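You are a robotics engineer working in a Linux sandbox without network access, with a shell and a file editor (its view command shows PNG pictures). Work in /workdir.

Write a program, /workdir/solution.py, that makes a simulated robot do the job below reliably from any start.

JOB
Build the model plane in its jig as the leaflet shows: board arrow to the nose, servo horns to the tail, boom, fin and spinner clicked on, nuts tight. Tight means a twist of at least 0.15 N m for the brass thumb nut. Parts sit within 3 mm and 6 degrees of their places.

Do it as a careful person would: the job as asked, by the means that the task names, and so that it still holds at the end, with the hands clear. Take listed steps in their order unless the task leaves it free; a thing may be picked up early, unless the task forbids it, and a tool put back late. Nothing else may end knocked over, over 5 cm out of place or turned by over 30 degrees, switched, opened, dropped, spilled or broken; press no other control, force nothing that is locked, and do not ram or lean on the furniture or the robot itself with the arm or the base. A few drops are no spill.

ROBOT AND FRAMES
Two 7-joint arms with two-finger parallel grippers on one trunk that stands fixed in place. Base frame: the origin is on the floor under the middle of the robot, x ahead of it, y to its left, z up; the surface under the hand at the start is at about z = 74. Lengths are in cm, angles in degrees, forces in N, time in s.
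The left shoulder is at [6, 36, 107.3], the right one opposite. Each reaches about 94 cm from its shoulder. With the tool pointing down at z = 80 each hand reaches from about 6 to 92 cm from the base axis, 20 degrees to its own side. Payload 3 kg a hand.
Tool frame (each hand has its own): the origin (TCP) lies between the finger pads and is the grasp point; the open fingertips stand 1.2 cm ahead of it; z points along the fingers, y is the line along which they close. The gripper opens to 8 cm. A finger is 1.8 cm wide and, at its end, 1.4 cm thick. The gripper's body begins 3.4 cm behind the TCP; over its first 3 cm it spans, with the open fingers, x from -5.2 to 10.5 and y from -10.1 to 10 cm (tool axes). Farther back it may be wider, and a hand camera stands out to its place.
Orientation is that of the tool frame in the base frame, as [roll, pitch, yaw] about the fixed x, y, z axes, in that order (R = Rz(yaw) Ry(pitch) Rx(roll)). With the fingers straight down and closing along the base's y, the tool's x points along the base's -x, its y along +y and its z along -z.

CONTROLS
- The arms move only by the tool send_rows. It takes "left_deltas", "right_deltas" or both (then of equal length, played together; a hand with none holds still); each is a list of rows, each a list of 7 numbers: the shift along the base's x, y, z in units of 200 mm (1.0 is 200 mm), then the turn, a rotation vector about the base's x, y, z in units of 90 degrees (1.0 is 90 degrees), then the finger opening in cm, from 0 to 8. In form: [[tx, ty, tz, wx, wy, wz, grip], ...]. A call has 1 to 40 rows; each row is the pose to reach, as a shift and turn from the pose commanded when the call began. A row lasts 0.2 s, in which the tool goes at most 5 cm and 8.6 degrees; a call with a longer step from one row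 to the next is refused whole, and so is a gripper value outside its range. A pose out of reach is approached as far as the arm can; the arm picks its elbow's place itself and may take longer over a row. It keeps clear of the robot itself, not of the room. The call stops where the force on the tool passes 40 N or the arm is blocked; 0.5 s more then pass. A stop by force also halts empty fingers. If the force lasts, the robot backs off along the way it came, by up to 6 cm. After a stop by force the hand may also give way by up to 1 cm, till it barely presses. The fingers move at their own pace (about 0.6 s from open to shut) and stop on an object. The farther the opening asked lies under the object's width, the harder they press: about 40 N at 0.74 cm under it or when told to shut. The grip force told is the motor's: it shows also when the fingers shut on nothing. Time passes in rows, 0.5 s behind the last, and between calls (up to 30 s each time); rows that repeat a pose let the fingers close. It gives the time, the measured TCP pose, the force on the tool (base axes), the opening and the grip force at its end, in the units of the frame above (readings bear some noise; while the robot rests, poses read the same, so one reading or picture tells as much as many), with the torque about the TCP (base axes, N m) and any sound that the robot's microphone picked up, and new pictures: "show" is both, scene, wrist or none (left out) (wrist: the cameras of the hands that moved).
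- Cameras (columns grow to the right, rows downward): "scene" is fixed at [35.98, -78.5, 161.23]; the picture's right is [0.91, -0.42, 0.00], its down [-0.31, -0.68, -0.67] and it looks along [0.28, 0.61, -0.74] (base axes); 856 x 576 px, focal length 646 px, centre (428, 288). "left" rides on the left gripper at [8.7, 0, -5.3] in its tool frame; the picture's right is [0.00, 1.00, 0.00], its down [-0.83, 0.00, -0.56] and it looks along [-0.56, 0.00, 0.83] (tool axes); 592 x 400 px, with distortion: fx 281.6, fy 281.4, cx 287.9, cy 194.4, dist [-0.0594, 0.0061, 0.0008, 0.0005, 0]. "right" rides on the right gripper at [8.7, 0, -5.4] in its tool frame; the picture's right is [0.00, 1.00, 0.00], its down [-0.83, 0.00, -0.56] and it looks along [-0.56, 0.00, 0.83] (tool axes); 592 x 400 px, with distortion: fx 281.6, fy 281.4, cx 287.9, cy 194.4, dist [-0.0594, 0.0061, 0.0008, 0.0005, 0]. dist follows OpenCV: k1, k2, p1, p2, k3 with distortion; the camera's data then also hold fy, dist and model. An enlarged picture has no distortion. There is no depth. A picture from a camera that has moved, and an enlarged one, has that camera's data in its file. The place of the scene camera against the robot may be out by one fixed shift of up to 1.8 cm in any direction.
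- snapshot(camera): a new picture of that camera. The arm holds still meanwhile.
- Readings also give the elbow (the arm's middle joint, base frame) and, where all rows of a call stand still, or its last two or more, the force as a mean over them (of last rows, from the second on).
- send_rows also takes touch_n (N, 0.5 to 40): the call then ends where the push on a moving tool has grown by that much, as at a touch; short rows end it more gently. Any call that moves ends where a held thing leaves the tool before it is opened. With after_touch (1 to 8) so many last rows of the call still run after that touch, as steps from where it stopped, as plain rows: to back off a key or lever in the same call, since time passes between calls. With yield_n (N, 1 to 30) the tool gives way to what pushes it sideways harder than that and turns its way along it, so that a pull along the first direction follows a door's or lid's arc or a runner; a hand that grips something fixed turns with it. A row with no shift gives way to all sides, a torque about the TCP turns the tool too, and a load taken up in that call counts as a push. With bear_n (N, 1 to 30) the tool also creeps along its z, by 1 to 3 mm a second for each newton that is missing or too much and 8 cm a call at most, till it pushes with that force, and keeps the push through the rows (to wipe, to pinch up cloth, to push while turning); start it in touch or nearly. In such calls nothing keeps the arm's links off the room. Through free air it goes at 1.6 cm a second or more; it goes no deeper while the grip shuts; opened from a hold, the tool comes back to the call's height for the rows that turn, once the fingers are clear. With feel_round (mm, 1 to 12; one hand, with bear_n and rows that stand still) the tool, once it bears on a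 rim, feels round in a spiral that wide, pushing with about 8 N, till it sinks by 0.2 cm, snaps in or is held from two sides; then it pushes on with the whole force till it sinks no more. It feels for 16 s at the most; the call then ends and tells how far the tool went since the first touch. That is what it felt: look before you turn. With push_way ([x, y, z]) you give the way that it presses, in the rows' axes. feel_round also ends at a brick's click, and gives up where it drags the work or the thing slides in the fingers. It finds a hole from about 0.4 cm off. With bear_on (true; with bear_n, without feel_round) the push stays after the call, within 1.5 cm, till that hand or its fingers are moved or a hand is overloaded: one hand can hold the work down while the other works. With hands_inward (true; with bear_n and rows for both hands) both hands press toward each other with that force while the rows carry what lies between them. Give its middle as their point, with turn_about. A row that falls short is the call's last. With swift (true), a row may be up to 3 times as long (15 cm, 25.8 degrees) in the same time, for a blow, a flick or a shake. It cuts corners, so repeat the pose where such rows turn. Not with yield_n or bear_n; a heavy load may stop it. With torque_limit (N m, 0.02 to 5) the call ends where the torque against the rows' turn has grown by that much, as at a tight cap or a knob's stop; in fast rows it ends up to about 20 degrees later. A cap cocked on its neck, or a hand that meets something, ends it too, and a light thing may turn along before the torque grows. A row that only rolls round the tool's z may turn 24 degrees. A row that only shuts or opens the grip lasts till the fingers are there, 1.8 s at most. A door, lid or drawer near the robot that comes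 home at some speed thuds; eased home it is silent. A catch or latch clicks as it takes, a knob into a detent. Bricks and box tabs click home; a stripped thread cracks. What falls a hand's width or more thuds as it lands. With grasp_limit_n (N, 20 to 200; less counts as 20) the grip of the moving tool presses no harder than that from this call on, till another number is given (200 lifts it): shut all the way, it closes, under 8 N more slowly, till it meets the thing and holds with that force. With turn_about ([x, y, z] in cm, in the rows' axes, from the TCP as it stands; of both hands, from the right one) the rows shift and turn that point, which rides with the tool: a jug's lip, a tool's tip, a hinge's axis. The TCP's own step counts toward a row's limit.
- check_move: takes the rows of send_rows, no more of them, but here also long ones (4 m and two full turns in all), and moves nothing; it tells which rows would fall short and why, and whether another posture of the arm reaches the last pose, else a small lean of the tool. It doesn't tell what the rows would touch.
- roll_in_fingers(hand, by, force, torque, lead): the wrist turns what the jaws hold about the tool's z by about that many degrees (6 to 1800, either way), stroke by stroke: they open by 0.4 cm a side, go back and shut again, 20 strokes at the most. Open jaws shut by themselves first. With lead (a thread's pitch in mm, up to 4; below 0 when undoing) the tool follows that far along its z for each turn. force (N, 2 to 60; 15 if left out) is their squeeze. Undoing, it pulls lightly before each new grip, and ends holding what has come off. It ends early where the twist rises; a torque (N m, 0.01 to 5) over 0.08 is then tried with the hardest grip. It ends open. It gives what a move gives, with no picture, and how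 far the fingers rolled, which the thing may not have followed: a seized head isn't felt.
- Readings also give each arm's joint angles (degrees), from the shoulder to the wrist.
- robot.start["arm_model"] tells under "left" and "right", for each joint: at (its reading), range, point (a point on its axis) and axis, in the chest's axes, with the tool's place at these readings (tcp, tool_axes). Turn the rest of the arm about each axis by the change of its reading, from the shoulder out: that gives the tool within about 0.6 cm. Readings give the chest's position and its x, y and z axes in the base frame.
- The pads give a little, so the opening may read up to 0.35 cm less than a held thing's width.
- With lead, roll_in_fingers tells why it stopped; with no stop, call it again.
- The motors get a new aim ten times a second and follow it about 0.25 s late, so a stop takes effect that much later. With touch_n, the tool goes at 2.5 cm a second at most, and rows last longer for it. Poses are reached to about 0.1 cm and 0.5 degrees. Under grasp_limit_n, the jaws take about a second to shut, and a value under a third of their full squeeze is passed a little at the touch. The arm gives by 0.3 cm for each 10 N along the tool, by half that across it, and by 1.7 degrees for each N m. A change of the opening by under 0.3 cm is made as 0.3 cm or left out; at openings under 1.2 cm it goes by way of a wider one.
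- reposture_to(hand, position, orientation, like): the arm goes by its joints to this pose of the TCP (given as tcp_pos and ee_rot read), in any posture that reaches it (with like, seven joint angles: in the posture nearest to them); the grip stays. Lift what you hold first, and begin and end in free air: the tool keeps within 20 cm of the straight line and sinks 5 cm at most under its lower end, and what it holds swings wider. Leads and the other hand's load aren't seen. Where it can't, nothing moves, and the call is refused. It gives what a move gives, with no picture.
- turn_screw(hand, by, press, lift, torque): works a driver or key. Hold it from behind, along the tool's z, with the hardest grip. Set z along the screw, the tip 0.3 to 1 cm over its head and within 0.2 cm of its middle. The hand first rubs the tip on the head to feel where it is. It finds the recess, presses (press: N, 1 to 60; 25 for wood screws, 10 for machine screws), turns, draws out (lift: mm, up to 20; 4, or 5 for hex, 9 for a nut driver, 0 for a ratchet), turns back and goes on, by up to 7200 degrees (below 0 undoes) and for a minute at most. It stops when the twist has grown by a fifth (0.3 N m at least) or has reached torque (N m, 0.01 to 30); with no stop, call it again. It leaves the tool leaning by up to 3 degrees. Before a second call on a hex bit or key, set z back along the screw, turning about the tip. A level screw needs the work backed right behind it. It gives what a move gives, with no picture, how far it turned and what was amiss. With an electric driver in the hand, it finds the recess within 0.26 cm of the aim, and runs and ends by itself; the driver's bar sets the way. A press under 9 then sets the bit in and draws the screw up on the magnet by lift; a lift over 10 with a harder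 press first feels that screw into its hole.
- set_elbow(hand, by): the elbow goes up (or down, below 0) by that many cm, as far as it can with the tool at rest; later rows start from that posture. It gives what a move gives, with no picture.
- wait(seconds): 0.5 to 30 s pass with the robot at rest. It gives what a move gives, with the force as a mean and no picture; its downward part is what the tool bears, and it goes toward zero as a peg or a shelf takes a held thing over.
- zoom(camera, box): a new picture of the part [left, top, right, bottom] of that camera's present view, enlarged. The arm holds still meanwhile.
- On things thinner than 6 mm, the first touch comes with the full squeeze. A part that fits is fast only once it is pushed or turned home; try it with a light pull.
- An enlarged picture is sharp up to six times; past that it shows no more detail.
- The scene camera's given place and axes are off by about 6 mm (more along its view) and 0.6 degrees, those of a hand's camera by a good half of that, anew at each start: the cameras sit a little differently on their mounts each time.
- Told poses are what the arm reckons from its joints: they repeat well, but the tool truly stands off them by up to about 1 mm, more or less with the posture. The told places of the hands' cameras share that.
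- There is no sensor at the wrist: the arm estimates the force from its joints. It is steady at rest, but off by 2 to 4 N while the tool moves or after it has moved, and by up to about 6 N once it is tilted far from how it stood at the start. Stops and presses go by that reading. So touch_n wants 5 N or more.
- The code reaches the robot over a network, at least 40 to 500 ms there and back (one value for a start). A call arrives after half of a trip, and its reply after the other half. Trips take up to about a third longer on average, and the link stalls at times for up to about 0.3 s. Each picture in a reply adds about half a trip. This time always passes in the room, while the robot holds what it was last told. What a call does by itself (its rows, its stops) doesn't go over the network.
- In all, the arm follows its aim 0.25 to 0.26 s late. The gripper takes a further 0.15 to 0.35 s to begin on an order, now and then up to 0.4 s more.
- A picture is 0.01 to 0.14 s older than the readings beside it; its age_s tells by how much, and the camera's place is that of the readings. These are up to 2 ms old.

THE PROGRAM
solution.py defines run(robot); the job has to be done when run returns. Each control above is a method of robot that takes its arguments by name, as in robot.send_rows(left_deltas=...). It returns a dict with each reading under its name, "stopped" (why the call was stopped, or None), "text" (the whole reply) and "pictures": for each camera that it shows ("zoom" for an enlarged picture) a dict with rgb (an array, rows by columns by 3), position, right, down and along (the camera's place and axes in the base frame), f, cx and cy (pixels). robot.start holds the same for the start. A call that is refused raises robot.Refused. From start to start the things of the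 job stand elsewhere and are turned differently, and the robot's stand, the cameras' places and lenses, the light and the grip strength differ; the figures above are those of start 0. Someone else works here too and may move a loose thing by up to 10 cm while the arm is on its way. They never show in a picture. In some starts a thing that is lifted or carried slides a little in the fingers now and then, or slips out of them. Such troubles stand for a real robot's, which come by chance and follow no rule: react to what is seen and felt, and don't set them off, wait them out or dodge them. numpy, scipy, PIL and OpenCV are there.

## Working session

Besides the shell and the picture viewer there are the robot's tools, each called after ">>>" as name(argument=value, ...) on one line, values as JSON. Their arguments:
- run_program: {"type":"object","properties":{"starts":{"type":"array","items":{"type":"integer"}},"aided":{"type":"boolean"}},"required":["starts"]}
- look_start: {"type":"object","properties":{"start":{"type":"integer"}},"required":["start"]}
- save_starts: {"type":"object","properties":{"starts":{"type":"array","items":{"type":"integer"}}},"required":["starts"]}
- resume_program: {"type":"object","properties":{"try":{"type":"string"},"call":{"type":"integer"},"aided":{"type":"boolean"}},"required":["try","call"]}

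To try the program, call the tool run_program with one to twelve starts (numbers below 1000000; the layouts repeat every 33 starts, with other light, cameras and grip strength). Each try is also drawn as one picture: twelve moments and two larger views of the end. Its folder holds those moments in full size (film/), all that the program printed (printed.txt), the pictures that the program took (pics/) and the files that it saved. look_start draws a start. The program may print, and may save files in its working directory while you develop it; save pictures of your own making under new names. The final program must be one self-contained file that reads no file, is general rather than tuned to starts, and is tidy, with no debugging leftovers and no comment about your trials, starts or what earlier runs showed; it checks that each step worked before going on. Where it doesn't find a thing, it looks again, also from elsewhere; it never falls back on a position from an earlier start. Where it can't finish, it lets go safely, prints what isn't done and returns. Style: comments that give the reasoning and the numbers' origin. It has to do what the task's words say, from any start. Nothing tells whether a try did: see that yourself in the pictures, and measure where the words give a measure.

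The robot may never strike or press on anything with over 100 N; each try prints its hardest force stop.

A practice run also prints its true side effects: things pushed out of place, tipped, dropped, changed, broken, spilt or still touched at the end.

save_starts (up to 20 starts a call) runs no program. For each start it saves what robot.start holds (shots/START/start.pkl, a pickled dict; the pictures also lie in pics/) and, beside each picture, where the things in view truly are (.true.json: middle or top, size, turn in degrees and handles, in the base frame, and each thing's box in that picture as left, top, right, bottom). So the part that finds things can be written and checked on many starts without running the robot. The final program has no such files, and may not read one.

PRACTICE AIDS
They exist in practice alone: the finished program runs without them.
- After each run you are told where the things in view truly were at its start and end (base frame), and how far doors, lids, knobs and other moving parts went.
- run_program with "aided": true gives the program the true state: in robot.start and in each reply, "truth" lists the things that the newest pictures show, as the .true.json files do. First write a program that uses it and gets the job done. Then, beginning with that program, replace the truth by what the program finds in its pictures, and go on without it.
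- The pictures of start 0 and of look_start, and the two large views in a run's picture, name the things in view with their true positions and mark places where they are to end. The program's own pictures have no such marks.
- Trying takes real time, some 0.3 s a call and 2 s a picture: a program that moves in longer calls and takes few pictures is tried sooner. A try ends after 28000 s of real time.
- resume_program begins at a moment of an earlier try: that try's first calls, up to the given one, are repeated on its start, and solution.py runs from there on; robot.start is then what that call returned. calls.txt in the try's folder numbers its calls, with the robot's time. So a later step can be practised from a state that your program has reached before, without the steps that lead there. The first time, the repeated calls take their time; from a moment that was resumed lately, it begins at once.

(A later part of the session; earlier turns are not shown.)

```bash
cd /workdir; cat src/a_geom.py src/b_kit.py
```

```text
import itertools
from functools import cached_property

import cv2
import numpy as np
from scipy.spatial import ConvexHull, cKDTree
from scipy.spatial.transform import Rotation

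# ----------------------------------------------------------------------------------------------
# Poses and shapes.  Lengths are in cm, angles in degrees, poses are 4 x 4 matrices.
# ----------------------------------------------------------------------------------------------

X, Y, Z = np.eye(3)


def unit(v):
    v = np.asarray(v, float)
    return v / (np.linalg.norm(v, axis=-1, keepdims=True) + 1e-12)


def rotation(vector):
    """Rotation matrix of a rotation vector in radians."""
    return cv2.Rodrigues(np.asarray(vector, float))[0]


def spin(axis, angles):
    """Rotation matrices about one axis, for an array of angles in radians."""
    K = np.cross(np.eye(3), axis)
    return np.eye(3) + np.sin(angles)[..., None, None] * K + (1 - np.cos(angles))[..., None, None] * (K @ K)


def rotvec(R):
    return Rotation.from_matrix(R[:3, :3]).as_rotvec()


def shift(x=0.0, y=0.0, z=0.0):
    T = np.eye(4)
    T[:3, 3] = x, y, z
    return T


def turn(axis, degrees):
    T = np.eye(4)
    T[:3, :3] = rotation(np.asarray(axis, float) * np.radians(degrees))
    return T


def pose(R, p):
    T = np.eye(4)
    T[:3, :3], T[:3, 3] = R[:3, :3], p
    return T


def inv(T):
    return pose(T[:3, :3].T, -T[:3, :3].T @ T[:3, 3])


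def apply(T, points):
    return np.asarray(points, float) @ T[:3, :3].T + T[:3, 3]


def nudge(v):
    """The pose for six numbers: a shift, then a rotation vector in radians."""
    return pose(rotation(v[3:]), v[:3])


def angle_between(A, B):
    return np.degrees(np.arccos(np.clip((np.trace(A[:3, :3].T @ B[:3, :3]) - 1) / 2, -1, 1)))


def blend(A, B, s):
    """The pose that lies the fraction s of the way from A to B."""
    return pose(rotation(s * rotvec(B[:3, :3] @ A[:3, :3].T)) @ A[:3, :3], A[:3, 3] + s * (B[:3, 3] - A[:3, 3]))


def ring(x, y, z, r, n=32):
    a = np.arange(n) * 2 * np.pi / n
    return np.c_[x + r * np.cos(a), y + r * np.sin(a), np.full(n, z)]


class Solid:
    """A convex body, given by its corners, with the name of its colour."""

    def __init__(self, points, paint, traced=True):
        self.hull = ConvexHull(np.asarray(points, float))
        self.points = self.hull.points[self.hull.vertices]
        _, first, self.face = np.unique(self.hull.equations.round(4) + 0.0, axis=0, return_index=True,
                                        return_inverse=True)
        self.planes = self.hull.equations[first]
        self.paint, self.traced = paint, traced

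    def edges(self):
        """Each edge as its two ends and the normals of the two faces that meet in it."""
        hull, face = self.hull, self.face.ravel()
        for i, neighbours in enumerate(hull.neighbors):
            for k, j in enumerate(neighbours):
                if i < j and face[i] != face[j]:
                    a, b = hull.points[np.delete(hull.simplices[i], k)]
                    yield a, b, hull.equations[i, :3], hull.equations[j, :3]


def box(x0, x1, y0, y1, z0, z1, paint, radius=0.0, traced=True):
    """A block, with its edges rounded to that radius."""
    if not radius:
        return Solid(list(itertools.product((x0, x1), (y0, y1), (z0, z1))), paint, traced)
    low, high = np.minimum([x0, y0, z0], [x1, y1, z1]), np.maximum([x0, y0, z0], [x1, y1, z1])
    octant = unit([v for v in itertools.product(range(5), repeat=3) if sum(v) == 4])
    signs = np.array(list(itertools.product((-1, 1), repeat=3)))
    return Solid(np.vstack([np.where(s > 0, high - radius, low + radius) + radius * s * octant for s in signs]),
                 paint, traced)


def lathe(x, y, profile, paint, n=32, frame=None, traced=True):
    """A round body about an upright axis, from (height, radius) pairs."""
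    points = np.vstack([ring(x, y, z, r, n) for z, r in profile])
    return Solid(points if frame is None else apply(frame, points), paint, traced)


def slab(outline, z0, z1, paint, frame=None, traced=True):
    points = np.array([(x, y, z) for x, y in outline for z in (z0, z1)], float)
    return Solid(points if frame is None else apply(frame, points), paint, traced)


def mark(outline, z, paint, frame=None, up=1):
    """A flat patch on a face: a label, a stripe or the mouth of a hole."""
    points = np.array([(p[0], p[1], z) for p in outline], float)
    frame = np.eye(4) if frame is None else frame
    return apply(frame, points), up * frame[:3, 2], paint


def hole(x, y, z, r, frame=None, up=1):
    return mark(ring(x, y, z, r, 20), z, "hole", frame, up)


def rectangle(x0, x1, y0, y1):
    return [(x0, y0), (x1, y0), (x1, y1), (x0, y1)]


class Shape:
    """A thing made of convex solids and flat marks, with its edges cut into short pieces."""

    def __init__(self, solids, marks=(), step=0.08, slack=0.03):
        self.solids, self.marks, self.slack = list(solids), list(marks), slack
        self.planes = np.vstack([s.planes for s in self.solids])
        self.starts = np.cumsum([0] + [len(s.planes) for s in self.solids[:-1]])
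        self.points = np.vstack([s.points for s in self.solids])
        low, high = self.points.min(0), self.points.max(0)
        self.middle, self.size = (low + high) / 2, high - low
        self.radius = np.linalg.norm(self.points - self.middle, axis=1).max()
        edges = [(*e, i) for i, s in enumerate(self.solids) if s.traced for e in s.edges()]
        edges += [(a, b, normal, normal, -1) for points, normal, _ in self.marks
                  for a, b in zip(points, np.roll(points, 1, 0))]
        self.at = np.zeros((0, 3))
        if edges:
            self._cut(*(np.array(column) for column in zip(*edges)), step)

    def _cut(self, a, b, n1, n2, owner, step):
        length = np.linalg.norm(b - a, axis=1)
        count = np.ceil(length / step).astype(int)
        i = np.repeat(np.arange(len(a)), count)
        s = (np.arange(len(i)) - np.repeat(np.cumsum(count) - count, count) + 0.5) / count[i]
        at, n1, n2 = a[i] + s[:, None] * (b - a)[i], n1[i], n2[i]
        # Where another solid lies on one of its faces, an edge is a seam or a soft inner corner.
        seam = (self.depth(at + 0.004 * n1 - 0.004 * unit(n2 - n1 * np.sum(n1 * n2, 1, keepdims=True))) > 0) \
            | (self.depth(at + 0.004 * n2 - 0.004 * unit(n1 - n2 * np.sum(n1 * n2, 1, keepdims=True))) > 0)
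        keep = ~seam
        self.at, self.n1, self.n2, i = at[keep], n1[keep], n2[keep], i[keep]
        self.along, self.length, self.owner = unit(b - a)[i], (length / count)[i], owner[i]
        # Faces that meet at under 28 degrees stand for a curved surface: only its outline shows.
        self.smooth = (np.sum(self.n1 * self.n2, 1) > 0.88) & (self.owner >= 0)

    def surface(self, spacing):
        """Points strewn evenly over the outside, with their normals and paints."""
        points, normals, paints = [], [], []
        for solid in self.solids:
            a, b, c = solid.hull.points[solid.hull.simplices].transpose(1, 0, 2)
            area = np.cumsum(np.linalg.norm(np.cross(b - a, c - a), axis=1)) / 2
            k = np.arange(np.ceil(area[-1] / spacing ** 2)) + 0.5
            i = np.searchsorted(area, k / len(k) * area[-1])
            # Steps by the powers of the plastic number fill a square without clumps.
            uv = k[:, None] * (0.754878, 0.569840) % 1
            uv = np.where(uv.sum(1, keepdims=True) > 1, 1 - uv, uv)
            points.append(a[i] + uv[:, :1] * (b - a)[i] + uv[:, 1:] * (c - a)[i])
            normals.append(solid.hull.equations[i, :3])
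            paints += [solid.paint] * len(i)
        points, normals, paints = np.vstack(points), np.vstack(normals), np.array(paints, object)
        for outline, normal, paint in self.marks:
            flat = np.delete(np.arange(3), np.abs(normal).argmax())
            for i in np.flatnonzero((np.abs((points - outline[0]) @ normal) < 0.01) & (normals @ normal > 0.9)):
                if cv2.pointPolygonTest(outline[:, flat].astype(np.float32), tuple(points[i, flat]), False) >= 0:
                    paints[i] = paint
        outside = self.depth(points + 0.02 * normals) < 0
        return points[outside], normals[outside], paints[outside]

    @cached_property
    def cloud(self):
        """Points on faces and edges, close enough that no corner of a finger slips far between them."""
        points = np.vstack([self.points, self.at, self.surface(max(0.3, self.radius / 40))[0]])
        return points[np.unique(np.floor(points / 0.3), axis=0, return_index=True)[1]]

    def depth(self, points):
        """How deep each point lies in the shape; negative outside, and then never an overestimate of the gap."""
        out = np.empty(len(points))
        for k in range(0, len(points), 2000):
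            heights = points[k:k + 2000] @ self.planes[:, :3].T + self.planes[:, 3]
            out[k:k + 2000] = -np.maximum.reduceat(heights, self.starts, axis=1).min(1)
        return out

    def hides(self, eye, points, grown=-0.012):
        """Which points the shape, grown by that much, hides from the eye (all in the shape's frame)."""
        rays = points - eye
        s = np.clip((self.middle - eye) @ rays.T / np.sum(rays * rays, 1), 0, 1)
        near = np.flatnonzero(np.linalg.norm(eye + s[:, None] * rays - self.middle, axis=1) < self.radius + grown + 0.1)
        hidden = np.zeros(len(points), bool)
        if len(near):
            slope = (rays[near] @ self.planes[:, :3].T).astype(np.float32)
            slope[slope == 0] = 1e-9
            t = -(self.planes[:, :3] @ eye + self.planes[:, 3] - grown).astype(np.float32) / slope
            enter = np.maximum.reduceat(np.where(slope < 0, t, 0), self.starts, axis=1)
            leave = np.minimum.reduceat(np.where(slope > 0, t, 1), self.starts, axis=1)
            hidden[near] = (np.maximum(enter, 0) < np.minimum(leave, 1)).any(1)
        return hidden


# ----------------------------------------------------------------------------------------------
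# The kit.  All sizes were measured by fitting these shapes to enlarged pictures from several sides.
# The plane's frame has its origin on the table under the tray's middle, x to the nose, y to port.
# A part's own axes are the plane's when it is mounted; motor, propeller and spinner have z along the shaft.
# ----------------------------------------------------------------------------------------------

SIDES = (-1, 1)
FLOOR, PAD_TOP, SHAFT_Z = 6.85, 7.325, 8.75


def peg(x, y, r, z0, z1, paint="white"):
    return lathe(x, y, [(z0, r), (z1 - 0.15, r), (z1, r - 0.1)], paint, 16)


def pocket(x, y, a, b, top):
    """Four walls with a lead-in, round an opening of half sizes a and b."""
    walls = []
    for k in range(4):
        near, wide = (a, b + 0.27) if k % 2 == 0 else (b, a)
        section = ((near, FLOOR), (near + 0.27, FLOOR), (near + 0.27, top), (near + 0.12, top), (near, top - 0.19))
        walls.append(Solid(apply(shift(x, y) @ turn(Z, 90 * k), [(u, v, z) for v in (-wide, wide) for u, z in section]),
                           "white"))
    return walls


def fuselage_shape():
    solids = [box(-12.9, 12.9, -4.4, 4.4, 6.58, FLOOR, "white", traced=False),
              box(-17.4, -13, -1.2, 1.2, 6.58, PAD_TOP, "white"),
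              box(13, 16, -2.3, 2.3, 6.58, FLOOR, "white"),
              box(14.83, 15.76, -0.69, 0.69, FLOOR, 7.32, "white"),
              box(12.7, 13, -2.0, 2.0, 9.13, 9.95, "white"),
              *pocket(-10.4, 0, 1.15, 2.05, 7.45), *pocket(9.2, 0, 3.15, 1.55, 7.65)]
    for s in SIDES:
        solids += [box(-13, 13, s * 4.22, s * 4.5, 6.58, 9.13, "white"),
                   box(s * 12.72, s * 13, -4.22, 4.22, 6.58, 9.13, "white"),
                   box(0.31, 5.5, s * 4.5, s * 6.5, 6.58, PAD_TOP, "white"),
                   box(12.7, 13.96, s * 2.0, s * 2.3, FLOOR, 9.95, "white"),
                   box(13.58, 13.96, s * 1.49, s * 2.0, FLOOR, 9.95, "white"),
                   peg(1.8, s * 1.8, 0.2, FLOOR, 9.255), peg(-1.8, s * 1.8, 0.2, FLOOR, 9.255),
                   peg(1.6, s * 5.5, 0.3, PAD_TOP, 9.3), peg(4.0, s * 5.5, 0.29, PAD_TOP, 12.16),
                   peg(-15.21 + s, 0, 0.3, PAD_TOP, 8.95), *pocket(-5.8, s * 1.7, 1.45, 0.71, 7.85)]
    return Shape(solids, step=0.12)


def jig_shape():
    solids = [box(-30, 14, -3, 3, 0, 0.75, "wood"), box(-0.8, 2.2, -14.6, 14.6, 0, 0.74, "wood"),
              box(-29.4, -28.2, -1.6, 1.6, 0.75, 7.3, "wood"), box(-16, -14.8, -1.2, 1.2, 0.75, 6.58, "wood")]
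    for s in SIDES:
        solids += [box(-0.8, 2.2, s * 13.4, s * 14.6, 0.74, 7.3, "wood"),
                   box(s * 11.6, s * 12.8, -5.2, 5.2, 0.75, 6.58, "wood")]
        for t in SIDES:
            solids += [box(s * 11.6, s * 12.8, t * 4.5, t * 5.2, 6.58, 7.66, "wood"),
                       box(s * 12.8, s * 13.6, t * 2.8, t * 4.2, 5.2, 7.66, "wood")]
    return Shape(solids, step=0.2)


def through(places, top, r):
    """Both mouths of holes that go right through."""
    return [hole(x, y, z, r, up=up) for x, y in places for z, up in ((top, 1), (0, -1))]


def sheet(root, tip, z0, z1, frame=None):
    """A cardboard panel and its black leading edge, from (trailing x, leading x, span) at root and tip."""
    (t0, l0, y0), (t1, l1, y1) = root, tip
    along = unit([l1 - l0, y1 - y0])
    inward = 0.78 * np.sign(y1 - y0) * np.array([-along[1], along[0]])
    strip = [(l0, y0), (l1, y1), tuple(np.array([l1, y1]) + inward), (l0 - 0.78 / abs(along[1]), y0)]
    marks = [mark(strip, z, "black", frame, up) for z, up in ((z1, 1), (z0, -1))]
    return slab([(t0, y0), (l0, y0), (l1, y1), (t1, y1)], z0, z1, "card", frame), marks


def wing_shape(s, paint):
    panel, marks = sheet((-6.2, 2.65, s * 0.9), (-5.68, -0.87, s * 13.55), 0, 0.3)
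    tip = [(-5.77, s * 11.22), (-1.17, s * 11.22), (-1.8, s * 13.55), (-5.68, s * 13.55)]
    return Shape([box(-2.4, 2.4, -0.9, 0.9, 0, 3.0, "grey"), panel],
                 marks + [mark(tip, 0.3, paint)] + through([(-1.2, 0), (1.2, 0)], 3.0, 0.34), step=0.12)


def tailplane_shape():
    (a, marks_a), (b, marks_b) = (sheet((-2.61, 2.66, s * 0.8), (-2.61, 0.27, s * 7.61), 0, 0.3) for s in SIDES)
    return Shape([box(-2.2, 2.2, -0.8, 0.8, 0, 1.2, "grey"), a, b],
                 marks_a + marks_b + through([(-1.2, 0), (1.2, 0)], 1.2, 0.3), step=0.1)


def fin_shape():
    panel, marks = sheet((-2.2, 2.22, 1.4), (-3.0, -0.76, 8.0), -0.15, 0.15, turn(X, 90))
    return Shape([box(-2.2, 2.2, -0.9, 0.9, 0, 1.4, "grey"), panel],
                 marks + [hole(s * 1.2, 0, 0, 0.3, up=-1) for s in SIDES])


def boom_shape():
    return Shape([box(-2, 2, -1, 1, 0, 2, "orange"), box(-11.42, -2, -0.7, 0.7, 0, 1.4, "orange"),
                  box(-15.8, -11.42, -1, 1, 0, 1.4, "orange")]
                 + [peg(-13.6 + 1.2 * s, 0, 0.25, 1.4, 3.8, "orange") for s in SIDES],
                 through([(-1, 0), (1, 0)], 2, 0.34), step=0.1)


def board_shape():
    arrow = [(-0.18, -0.3), (0.92, -0.3), (0.92, -0.9), (2.32, 0), (0.92, 0.9), (0.92, 0.3), (-0.18, 0.3)]
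    return Shape([box(-2.5, 2.5, -2.5, 2.5, 0, 0.16, "mint"), box(-1.7, -0.5, -0.6, 0.6, 0.16, 0.28, "black")]
                 + [box(-1.1, 1.1, s * 2.0, s * 2.5, 0.16, 1.1, "black") for s in SIDES],
                 [mark(arrow, 0.16, "red")] + through([(1.8 * s, 1.8 * t) for s in SIDES for t in SIDES], 0.16, 0.255))


def servo_shape():
    return Shape([box(-1.4, 1.4, -0.65, 0.65, 0, 2.6, "slate"), box(-1.95, 1.95, -0.64, 0.64, 1.85, 2.05, "slate"),
                  lathe(-0.7, 0, [(2.6, 0.62), (3.0, 0.62)], "slate"), lathe(0.1, 0, [(2.6, 0.3), (2.9, 0.3)], "slate"),
                  lathe(-0.7, 0, [(3.0, 0.45), (3.58, 0.45)], "white"), box(-2.48, -0.7, -0.28, 0.28, 3.36, 3.55, "white")],
                 [mark(rectangle(-1, 1, 0.6, 1.5), s * 0.65, "white", turn(X, 90), s) for s in SIDES], step=0.06)


def motor_shape():
    return Shape([box(-1.9, 1.9, -1.9, 1.9, 0, 0.4, "black"), lathe(0, 0, [(0.4, 1.4), (2.82, 1.4), (3.0, 1.2)], "red"),
                  lathe(0, 0, [(3.0, 0.6), (3.35, 0.6)], "steel"), peg(0, 0, 0.25, 3.35, 5.48, "steel")])


def propeller_shape():
    # Stations along a blade: radius, half chord, and how far the twist lifts one edge.
    stations = [(0.65, 0.4, 0.18), (1.6, 0.6, 0.27), (2.8, 0.82, 0.34), (4.0, 0.85, 0.29), (5.3, 0.74, 0.21),
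                (6.5, 0.55, 0.13), (7.1, 0.39, 0.07), (7.58, 0.1, 0.02)]
    solids = [lathe(0, 0, [(0, 0.75), (1, 0.75)], "black")]
    for s in SIDES:
        solids += [Solid([(s * x, s * e * w, 0.52 + e * lift + t) for x, w, lift in pair for e in SIDES
                          for t in (-0.03, 0.03)], "yellow" if pair[0][0] > 6 else "black")
                   for pair in zip(stations, stations[1:])]
    return Shape(solids, through([(0, 0)], 1, 0.29))


def spinner_shape():
    profile = [(0, 1.1), (1.16, 1.1), (1.7, 1.01), (2.2, 0.8), (2.6, 0.52), (2.8, 0.28), (2.88, 0.05)]
    return Shape([lathe(0, 0, profile, "white")], [hole(0, 0, 0, 0.29, up=-1)], step=0.05)


def nut_shape():
    return Shape([lathe(0, 0, [(0.3, 1.22), (1.27, 1.22)], "brass"), lathe(0, 0, [(0, 0.7), (0.3, 0.7)], "brass")],
                 through([(0, 0)], 1.27, 0.35), step=0.05)


def spacer_shape():
    return Shape([lathe(0, 0, [(0, 0.6), (1.27, 0.6)], "blue")], through([(0, 0)], 1.27, 0.24), step=0.04)


def battery_shape():
    return Shape([box(-3.1, 3.1, -1.5, 1.5, 0, 2.2, "yellow", 0.25)],
                 [mark(rectangle(-2.22, 2.22, -1.11, 1.11), 2.2, "label")])


def receiver_shape():
    return Shape([box(-1.1, 1.1, -2, 2, 0, 1.8, "purple", 0.15)])


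def bridge_shape():
    return Shape([box(-1.3, 1.3, -6.7, 6.7, 0, 0.79, "orange")], through([(0, -5.5), (0, 5.5)], 0.79, 0.36))


FUSELAGE, JIG = fuselage_shape(), jig_shape()
SIDEWAYS = turn(Z, 90) @ turn(X, 90)
# The leaflet is an A3 sheet that leans back by 32 degrees on a stand; its origin is the middle of its foot.
LEAFLET = Shape([slab([(0, 0), (15.74, 25.19), (18.5, 0)], -21, 21, "white", SIDEWAYS)], step=0.3)
# What may stand on the next bench, which begins 55 cm ahead of the tray's middle.
NEXT_BENCH = Shape([box(58, 80, -40, 45, 0, 7, "blue"), box(58, 80, 15, 45, 7, 28, "blue")], step=1.0)
```

```bash
cd /workdir; cat src/c_vision.py src/d_find.py
```

```text
# ----------------------------------------------------------------------------------------------
# Pictures, and fitting a shape's edges to them.
# ----------------------------------------------------------------------------------------------

# Colours against the bare table's (which counts as grey of value 1): hue and its tolerance in degrees,
# then the spans of saturation and value.  Taken from the parts' pixels under different lights.
PAINTS = {"white": (0, 180, -1, 0.2, 1.27, 99), "black": (0, 180, -1, 2, 0, 0.42), "slate": (0, 180, -1, 0.22, 0.25, 0.78),
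          "grey": (0, 180, -1, 0.22, 0.3, 0.88), "yellow": (47, 9, 0.5, 2, 0.3, 99), "brass": (46, 10, 0.42, 2, 0.2, 99),
          "orange": (19, 8, 0.42, 2, 0.3, 99), "red": (0, 11, 0.42, 2, 0.25, 99), "card": (31, 8, 0.24, 0.54, 0.6, 99),
          "wood": (32, 10, 0.26, 0.7, 0.25, 99), "purple": (262, 20, 0.17, 2, 0.3, 99), "blue": (221, 17, 0.35, 2, 0.25, 99),
          "mint": (135, 28, 0.11, 0.4, 0.8, 99), "green": (138, 22, 0.36, 2, 0.3, 99)}


def ramp(value, edge, width):
    return np.clip((value - edge) / width + 0.5, 0, 1)


class Camera:
    """What is known about one camera: how it sits against its told place, and how it shows the table's grey."""

    def __init__(self):
        self.error, self.cast = np.eye(4), None


class Picture:
    """One picture as from a plain pinhole camera.  T is the camera's pose: x right, y down, z ahead."""

    def __init__(self, data, camera, hand=()):
        rgb = np.ascontiguousarray(data["rgb"][:, :, :3])
        self.height, self.width = rgb.shape[:2]
        # The told centre counts from the picture's corner, OpenCV from the first pixel's middle.
        self.f, self.centre = float(data["f"]), np.array([data["cx"], data["cy"]], float) - 0.5
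        if data.get("dist") is not None:
            K = np.array([[self.f, 0, self.centre[0]], [0, data.get("fy", self.f), self.centre[1]], [0, 0, 1]])
            plain = K.copy()
            plain[1, 1] = self.f
            maps = cv2.initUndistortRectifyMap(K, np.array(data["dist"], float), None, plain,
                                               (self.width, self.height), cv2.CV_32FC1)
            rgb = cv2.remap(rgb, *maps, cv2.INTER_CUBIC, borderMode=cv2.BORDER_REPLICATE)
        self.rgb, self.camera, self.hand = rgb, camera, list(hand)
        axes = np.array([data["right"], data["down"], data["along"]], float).T
        self.told = pose(Rotation.from_matrix(axes).as_matrix(), data["position"])

    @property
    def T(self):
        return self.told @ self.camera.error

    @property
    def eye(self):
        return self.T[:3, 3]

    @cached_property
    def smooth(self):
        return cv2.GaussianBlur(self.rgb.astype(np.float32), (0, 0), 0.8)

    def scale(self, point):
        """Pixels to the cm at that point."""
        return self.f / max(apply(inv(self.T), point)[2], 3)

    def pixels(self, local):
        """Where points given in the camera's frame show."""
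        return self.centre + self.f * local[..., :2] / np.maximum(local[..., 2:], 1e-3)

    def project(self, points):
        return self.pixels(apply(inv(self.T), points))

    def inside(self, uv, border=0):
        return (uv[..., 0] >= border) & (uv[..., 0] <= self.width - 1 - border) \
            & (uv[..., 1] >= border) & (uv[..., 1] <= self.height - 1 - border)

    def on_level(self, uv, z):
        """The points at height z that show at these pixels."""
        uv = np.asarray(uv, float)
        rays = np.concatenate([(uv - self.centre) / self.f, np.ones(uv.shape[:-1] + (1,))], -1) @ self.T[:3, :3].T
        return self.eye + rays * (z - self.eye[2]) / np.minimum(rays[..., 2:], -1e-3)

    def covered(self, things, grown=0):
        """A mask of the pixels that these (shape, pose) pairs cover, grown by so many pixels."""
        mask = np.zeros((self.height, self.width), np.uint8)
        for shape, T in things:
            M = inv(self.T) @ T
            for solid in shape.solids:
                local = apply(M, solid.points)
                front, back = local[local[:, 2] >= 1], local[local[:, 2] < 1]
                if len(front):
                    # What reaches behind the camera is cut off 1 cm ahead of it.
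                    cuts = front[:, None] + (back - front[:, None]) * (front[:, None, 2:] - 1) / (front[:, None, 2:] - back[:, 2:])
                    uv = self.pixels(np.vstack([front, cuts.reshape(-1, 3)]))
                    cv2.fillConvexPoly(mask, cv2.convexHull((uv * 8).astype(np.int32)), 1, cv2.LINE_8, 3)
        return cv2.dilate(mask, np.ones((2 * grown + 1,) * 2, np.uint8)) > 0

    def paints(self, hidden):
        """For each paint, how well each pixel agrees with it (0 to 255).  Most of what isn't hidden is table."""
        rgb = cv2.GaussianBlur(self.rgb.astype(np.float32), (0, 0), 0.6) + 1
        few, bare = rgb[::6, ::6], ~hidden[::6, ::6] | hidden.all()
        if self.camera.cast is None:
            self.camera.cast = np.median(few[bare] / few[bare].mean(1, keepdims=True), axis=0)
        few = few / self.camera.cast
        bare &= np.ptp(few, axis=2) < 0.2 * few.max(2)
        # The table's brightness varies with shadows: take the median over a third of a radian round each pixel.
        level = np.where(bare, few.max(2), np.median(few.max(2)[bare]) if bare.any() else 128)
        if self.f < 700:
            level = cv2.medianBlur(np.clip(level, 1, 255).astype(np.uint8), int(self.f / 36) * 2 + 1)
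            level = cv2.resize(level.astype(np.float32), (self.width, self.height))[..., None]
        else:
            level = np.float32(np.median(level))
        hue, saturation, value = cv2.split(cv2.cvtColor(rgb / self.camera.cast / level, cv2.COLOR_RGB2HSV))
        return {name: (255 * ramp(tolerance, np.abs((hue - h + 180) % 360 - 180), 5 if tolerance < 180 else 1e-3)
                       * ramp(saturation, s0, 0.08) * ramp(s1, saturation, 0.08)
                       * ramp(value, v0, 0.15 * v0 + 1e-3) * ramp(v1, value, 0.15)).astype(np.uint8)
                for name, (h, tolerance, s0, s1, v0, v1) in PAINTS.items()}


class Trace:
    """The edges of a shape that should show in a picture, and the steps in colour found beside them.

    `reach` is how many pixels to either side are searched; `others` are (shape, pose) pairs that may hide it.
    """

    def __init__(self, picture, shape, T, reach, others=(), most=500, region=None):
        self.picture = picture
        M = inv(picture.T) @ T
        eye = inv(M)[:3, 3]
        rays = unit(eye - shape.at)
        c1, c2 = np.sum(shape.n1 * rays, 1), np.sum(shape.n2 * rays, 1)
        i = np.flatnonzero(np.where(shape.smooth, c1 * c2 < 0, np.maximum(c1, c2) > 0.1))
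        if region is not None:
            i = i[region(shape.at[i])]
        local = apply(M, shape.at[i])
        uv = picture.pixels(local)
        seen = (local[:, 2] > 1) & picture.inside(uv, 4)
        i, local, uv = i[seen], local[seen], uv[seen]
        tangent = picture.pixels(local + shape.along[i] @ M[:3, :3].T * shape.length[i, None]) - uv
        run = np.cumsum(np.linalg.norm(tangent, axis=1))
        spacing = max(2.5, run[-1] / (1.5 * most)) if len(run) else 1
        pick = np.flatnonzero(np.diff(np.floor(run / spacing), prepend=0) > 0)
        pick = pick[~shape.hides(eye, shape.at[i[pick]])]
        for other, place in [*others, *picture.hand]:
            N = inv(place) @ T
            pick = pick[~other.hides(apply(N, eye), apply(N, shape.at[i[pick]]), other.slack)]
        self.index = i[pick]
        self.at, self.uv, self.tangent = shape.at[self.index], uv[pick], unit(tangent[pick])
        self.outline = (c1 * c2)[self.index] < 0
        self.normal = self.tangent[:, ::-1] * (1, -1)
        self._search(int(np.ceil(reach)) + 1)

    def _search(self, reach, keep=4):
        n = len(self.at)
        self.offset, self.strength = np.zeros((n, keep)), np.zeros((n, keep))
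        if not n:
            return
        s = np.arange(-reach - 1, reach + 2)
        line = self.uv[:, None] + s[None, :, None] * self.normal[:, None]
        profile = sum(cv2.remap(self.picture.smooth, (line + k * self.tangent[:, None]).astype(np.float32), None,
                                cv2.INTER_LINEAR, borderMode=cv2.BORDER_REPLICATE) for k in (-1.5, 0, 1.5)) / 3
        step = np.linalg.norm(profile[:, 2:] - profile[:, :-2], axis=2) / (2 * np.sqrt(3))
        before, here, after = step[:, :-2], step[:, 1:-1], step[:, 2:]
        # A peak counts by how far it stands over its flanks, which leaves out soft shadows.
        padded = np.pad(step, ((0, 0), (3, 3)), mode="edge")
        flank = (padded[:, 1:-7] + padded[:, 7:-1]) / 2
        peak = np.where((here >= before) & (here > after), np.maximum(here - 0.7 * flank, 0), 0)
        best = np.argsort(-peak, axis=1)[:, :keep]
        fine = 0.5 * (before - after) / np.minimum(before - 2 * here + after, -1e-6)
        rows = np.arange(n)[:, None]
        self.offset[:, :best.shape[1]] = best - (reach - 1) + np.clip(fine[rows, best], -0.5, 0.5)
        # Grain gives steps of under 1 grey level a pixel; from about 4 on, a step is surely an edge.
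        self.strength[:, :best.shape[1]] = peak[rows, best] ** 2 / (peak[rows, best] ** 2 + 2.0 ** 2)

    def misfit(self, M, sigma):
        """For the shape at pose M in the camera's frame: each point's distance to its edge in pixels,
        how much to trust that, and the distance's derivative by the point's place in the camera's frame."""
        local = apply(M, self.at)
        moved = np.sum((self.picture.pixels(local) - self.uv) * self.normal, 1)
        gaps = self.offset - moved[:, None]
        chance = self.strength * np.exp(-0.5 * (gaps / sigma) ** 2)
        total = chance.sum(1)
        gap = (chance * gaps).sum(1) / (total + 1e-12)
        scale = self.picture.f / local[:, 2:]
        slope = np.c_[self.normal * scale, -np.sum(self.normal * local[:, :2], 1, keepdims=True) * scale / local[:, 2:]]
        return gap, total / (total + 0.25), slope

    def support(self, M, sigma=1.0):
        """For each point, how surely an edge lies within about sigma pixels of it (0 to 1)."""
        moved = np.sum((self.picture.pixels(apply(M, self.at)) - self.uv) * self.normal, 1)
        return (self.strength * np.exp(-0.5 * ((self.offset - moved[:, None]) / sigma) ** 2)).max(1)


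class Fit:
    """A shape's pose, moved so that its edges fall on those in the pictures.

    `spread` says how far off the pose T may be: three shifts and three angles, in `axes`, about `pivot`.
    `slack` is how far beside each edge to search (cm).  Afterwards `T` is the pose, `moved` the nudge that led
    to it, `covariance` that nudge's, and `support` the share of the `count` edge points that were found.
    """

    def __init__(self, shape, T, pictures, spread, slack, axes=np.eye(4), pivot=None, others=(), region=None):
        middle = apply(T, shape.middle) if pivot is None else pivot
        spread = np.r_[spread[:3], np.radians(spread[3:])]
        self.T, self.frame, self.moved, self.covariance = T, pose(axes, middle), np.zeros(6), np.diag(spread ** 2)
        self.support, self.count = 0.0, 0
        reach = slack
        while True:
            traces = [Trace(p, shape, self.T, min(reach * p.scale(middle) + 2, 70), others, region=region) for p in pictures]
            traces = [t for t in traces if len(t.at) >= 8]
            if not traces:
                return
            # The shapes are right to about 0.15 mm, and no edge is found to better than a pixel.
            floor = [max(1.0, 0.015 * t.picture.scale(middle)) for t in traces]
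            sigmas = [max(low, reach * t.picture.scale(middle) / 3) for low, t in zip(floor, traces)]
            if reach == slack:
                self.moved = self._guess(traces, sigmas, spread, slack)
                sigmas = [max(low, sigma / 2) for low, sigma in zip(floor, sigmas)]
            for _ in range(5):
                self.T = self.frame @ nudge(self.moved) @ inv(self.frame) @ T
                H, b = np.diag(spread ** -2), -self.moved / spread ** 2
                for t, sigma in zip(traces, sigmas):
                    gap, trust, J = self._slopes(t, sigma)
                    # Errors along an edge go together: a picture is worth some 40 separate measurements.
                    weight = trust * min(1, 40 / len(gap)) / (sigma / 2) ** 2
                    H += J.T @ (J * weight[:, None])
                    b += J.T @ (gap * weight)
                self.moved += np.linalg.solve(H, b)
            self.T = self.frame @ nudge(self.moved) @ inv(self.frame) @ T
            if reach < slack and sigmas == floor:
                break
            reach /= 2.5
        found = np.concatenate([t.support(inv(t.picture.T) @ self.T, 1.3 * sigma) for t, sigma in zip(traces, sigmas)])
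        self.support, self.count, self.covariance = found.mean(), len(found), np.linalg.inv(H)

    def _slopes(self, trace, sigma):
        to_camera = inv(trace.picture.T)
        gap, trust, slope = trace.misfit(to_camera @ self.T, sigma)
        slope = slope @ (to_camera @ self.frame)[:3, :3]
        return gap, trust, np.c_[slope, np.cross(apply(inv(self.frame) @ self.T, trace.at) - self.moved[:3], slope)]

    def _guess(self, traces, sigmas, spread, slack):
        """The best of many trial nudges, lest an edge be drawn to its neighbour."""
        lever = np.linalg.norm(apply(inv(self.frame) @ self.T, traces[0].at), axis=1).mean()
        size = np.minimum(spread, slack / 2 / np.array([1, 1, 1, lever, lever, lever]))
        draws = size * np.random.default_rng(0).normal(size=(600, 6)) * np.linspace(0, 1.2, 600)[:, None] ** 0.5
        score = -0.5 * np.sum((draws / spread) ** 2, 1)
        for t, sigma in zip(traces, sigmas):
            few = slice(None, None, len(t.at) // 150 + 1)
            moved = draws @ self._slopes(t, sigma)[2][few].T
            near = t.strength[few] * np.exp(-2 * ((t.offset[few] - moved[..., None]) / sigma) ** 2)
            score += near.max(2).mean(1) * min(len(t.at), 100)
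        return draws[score.argmax()]


# ----------------------------------------------------------------------------------------------
# Finding things by their colours.
# ----------------------------------------------------------------------------------------------

class View:
    """A picture's colours, with the pixels struck out that known things cover."""

    def __init__(self, picture, known):
        self.picture = picture
        self.hidden = picture.covered([*known, *picture.hand], 2)
        self.paints = np.array(list(picture.paints(self.hidden).values()))

    def strike(self, shape, T):
        self.hidden |= self.picture.covered([(shape, T)], 2)

    def sample(self, paint, points):
        """How well the pixels at these points agree with the paints of these numbers, and whether they are in view."""
        T = self.picture.T.astype(points.dtype)
        uv = self.picture.pixels((points - T[:3, 3]) @ T[:3, :3])
        inside = self.picture.inside(uv)
        u, v = np.where(inside, np.moveaxis(uv, -1, 0) + 0.5, 0).astype(int)
        seen = inside & ~self.hidden[v, u]
        return seen * self.paints[paint, v, u] / np.float32(255), seen

    def blobs(self, paint, z, area):
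        """The patches of that paint, taken to lie at height z: how unlike the area (cm2) each is, and its middle."""
        mask = (self.paints[list(PAINTS).index(paint)] > 127) & ~self.hidden
        _, _, stats, centres = cv2.connectedComponentsWithStats(mask.astype(np.uint8))
        points = self.picture.on_level(centres[1:], z)
        depth = np.maximum(apply(inv(self.picture.T), points)[:, 2], 1)
        unlike = np.abs(np.log(stats[1:, cv2.CC_STAT_AREA] * (depth / self.picture.f) ** 2 / area))
        return [blob for blob in zip(unlike, points) if blob[0] < 2.3]


class Pattern:
    """Coloured spots on a shape in one way of lying, to be laid over views."""

    def __init__(self, shape, rest, key, spots=350):
        area = sum(solid.hull.area for solid in shape.solids)
        points, normals, paints = shape.surface(np.sqrt(area / spots))
        sky = apply(inv(rest), [*ring(0, 0, 40, 28, 6), (0, 0, 50)])
        open_sky = np.mean([~shape.hides(eye, points + 0.02 * normals) for eye in sky], 0)
        points, normals = apply(rest, points), normals @ rest[:3, :3].T
        keep = np.array([paint in PAINTS for paint in paints]) & (open_sky > 0.2)
        self.points, self.normals = points[keep], normals[keep]
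        self.paint = np.array([list(PAINTS).index(paint) for paint in paints[keep]])
        # Open faces show their paint best, and a small patch of another paint tells more than its size.
        self.weight = open_sky[keep] ** 2
        self.weight /= np.sqrt(np.bincount(self.paint, self.weight))[self.paint]
        self.weight /= self.weight.sum()
        keyed = (paints[keep] == key) * (np.clip(self.normals[:, 2], 0, 1) + 0.1) * open_sky[keep]
        self.shape, self.rest, self.key, self.shows = shape, rest, key, keyed.any()
        if self.shows:
            self.anchor, self.area = keyed @ self.points / keyed.sum(), keyed.sum() * area / spots

    def placed(self, x, y, z, yaw):
        return shift(x, y, z) @ turn(Z, np.degrees(yaw)) @ shift(*-self.anchor[:2]) @ self.rest

    def agreement(self, views, trials, z):
        """For rows of (x, y, yaw): the weight of the spots that show their paint, and of those that show at all."""
        R = spin(Z, trials[:, 2]).astype(np.float32)
        points = (self.points - (*self.anchor[:2], -z)).astype(np.float32) @ R.swapaxes(1, 2)
        points[..., :2] += trials[:, None, :2]
        normals = self.normals.astype(np.float32) @ R.swapaxes(1, 2)
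        right, seen = np.zeros((2, len(trials)))
        for view in views:
            facing = (normals @ unit(view.picture.eye - points.mean(1)).astype(np.float32)[..., None])[..., 0]
            weight = self.weight * np.maximum(facing, 0)
            agree, shows = view.sample(self.paint, points)
            right += np.sum(weight * agree, 1)
            seen += np.sum(weight * shows, 1)
        return right, seen

    def search(self, views, seed, z, yaws):
        """The best places near the seed, each turned another way: (merit, share of the spots that agree, pose)."""
        at = np.r_[seed[:2], z + self.anchor[2]]
        views = [v for v in views if v.picture.inside(v.picture.project(at), -40)]
        trials = np.c_[np.tile(seed[:2], (len(yaws), 1)), yaws]
        right, seen = self.agreement(views, trials, z)
        merit = right - 0.5 * seen
        peaks = np.flatnonzero((merit >= np.roll(merit, 1)) & (merit >= np.roll(merit, -1)) & (right > 0.3 * seen))
        steps = np.array(list(itertools.product((0, -1, 1), repeat=3)), float)
        radius = np.linalg.norm(self.points - self.anchor, axis=1).max()
        found = []
        for best in trials[peaks[np.argsort(-merit[peaks])[:3]]]:
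            for step in min(0.25 * radius, 1.2) * np.array([1, 1, 0.7, 0.5, 0.3, 0.2, 0.1]):
                near = best + steps * (step, step, step / radius)
                right, seen = self.agreement(views, near, z)
                i = np.argmax(right - 0.5 * seen)
                best = near[i]
            found.append((right[i] - 0.5 * seen[i], right[i] / (seen[i] + 0.03), self.placed(*best[:2], z, best[2])))
        return found


def candidates(patterns, views, z, allowed):
    """Places on the level z where one of the patterns fits the views, best first."""
    found = []
    for pattern in patterns:
        seeds = []
        blobs = [blob for view in views for blob in view.blobs(pattern.key, z + pattern.anchor[2], pattern.area)]
        for _, point in sorted(blobs, key=lambda blob: blob[0]):
            if allowed(point) and all(np.linalg.norm(point - seed) > 0.5 + 0.2 * pattern.shape.radius for seed in seeds):
                seeds.append(point)
        for seed in seeds[:12]:
            found += pattern.search(views, seed, z, np.radians(np.arange(0, 360, 10)))
    return sorted(found, key=lambda f: -f[0])
```

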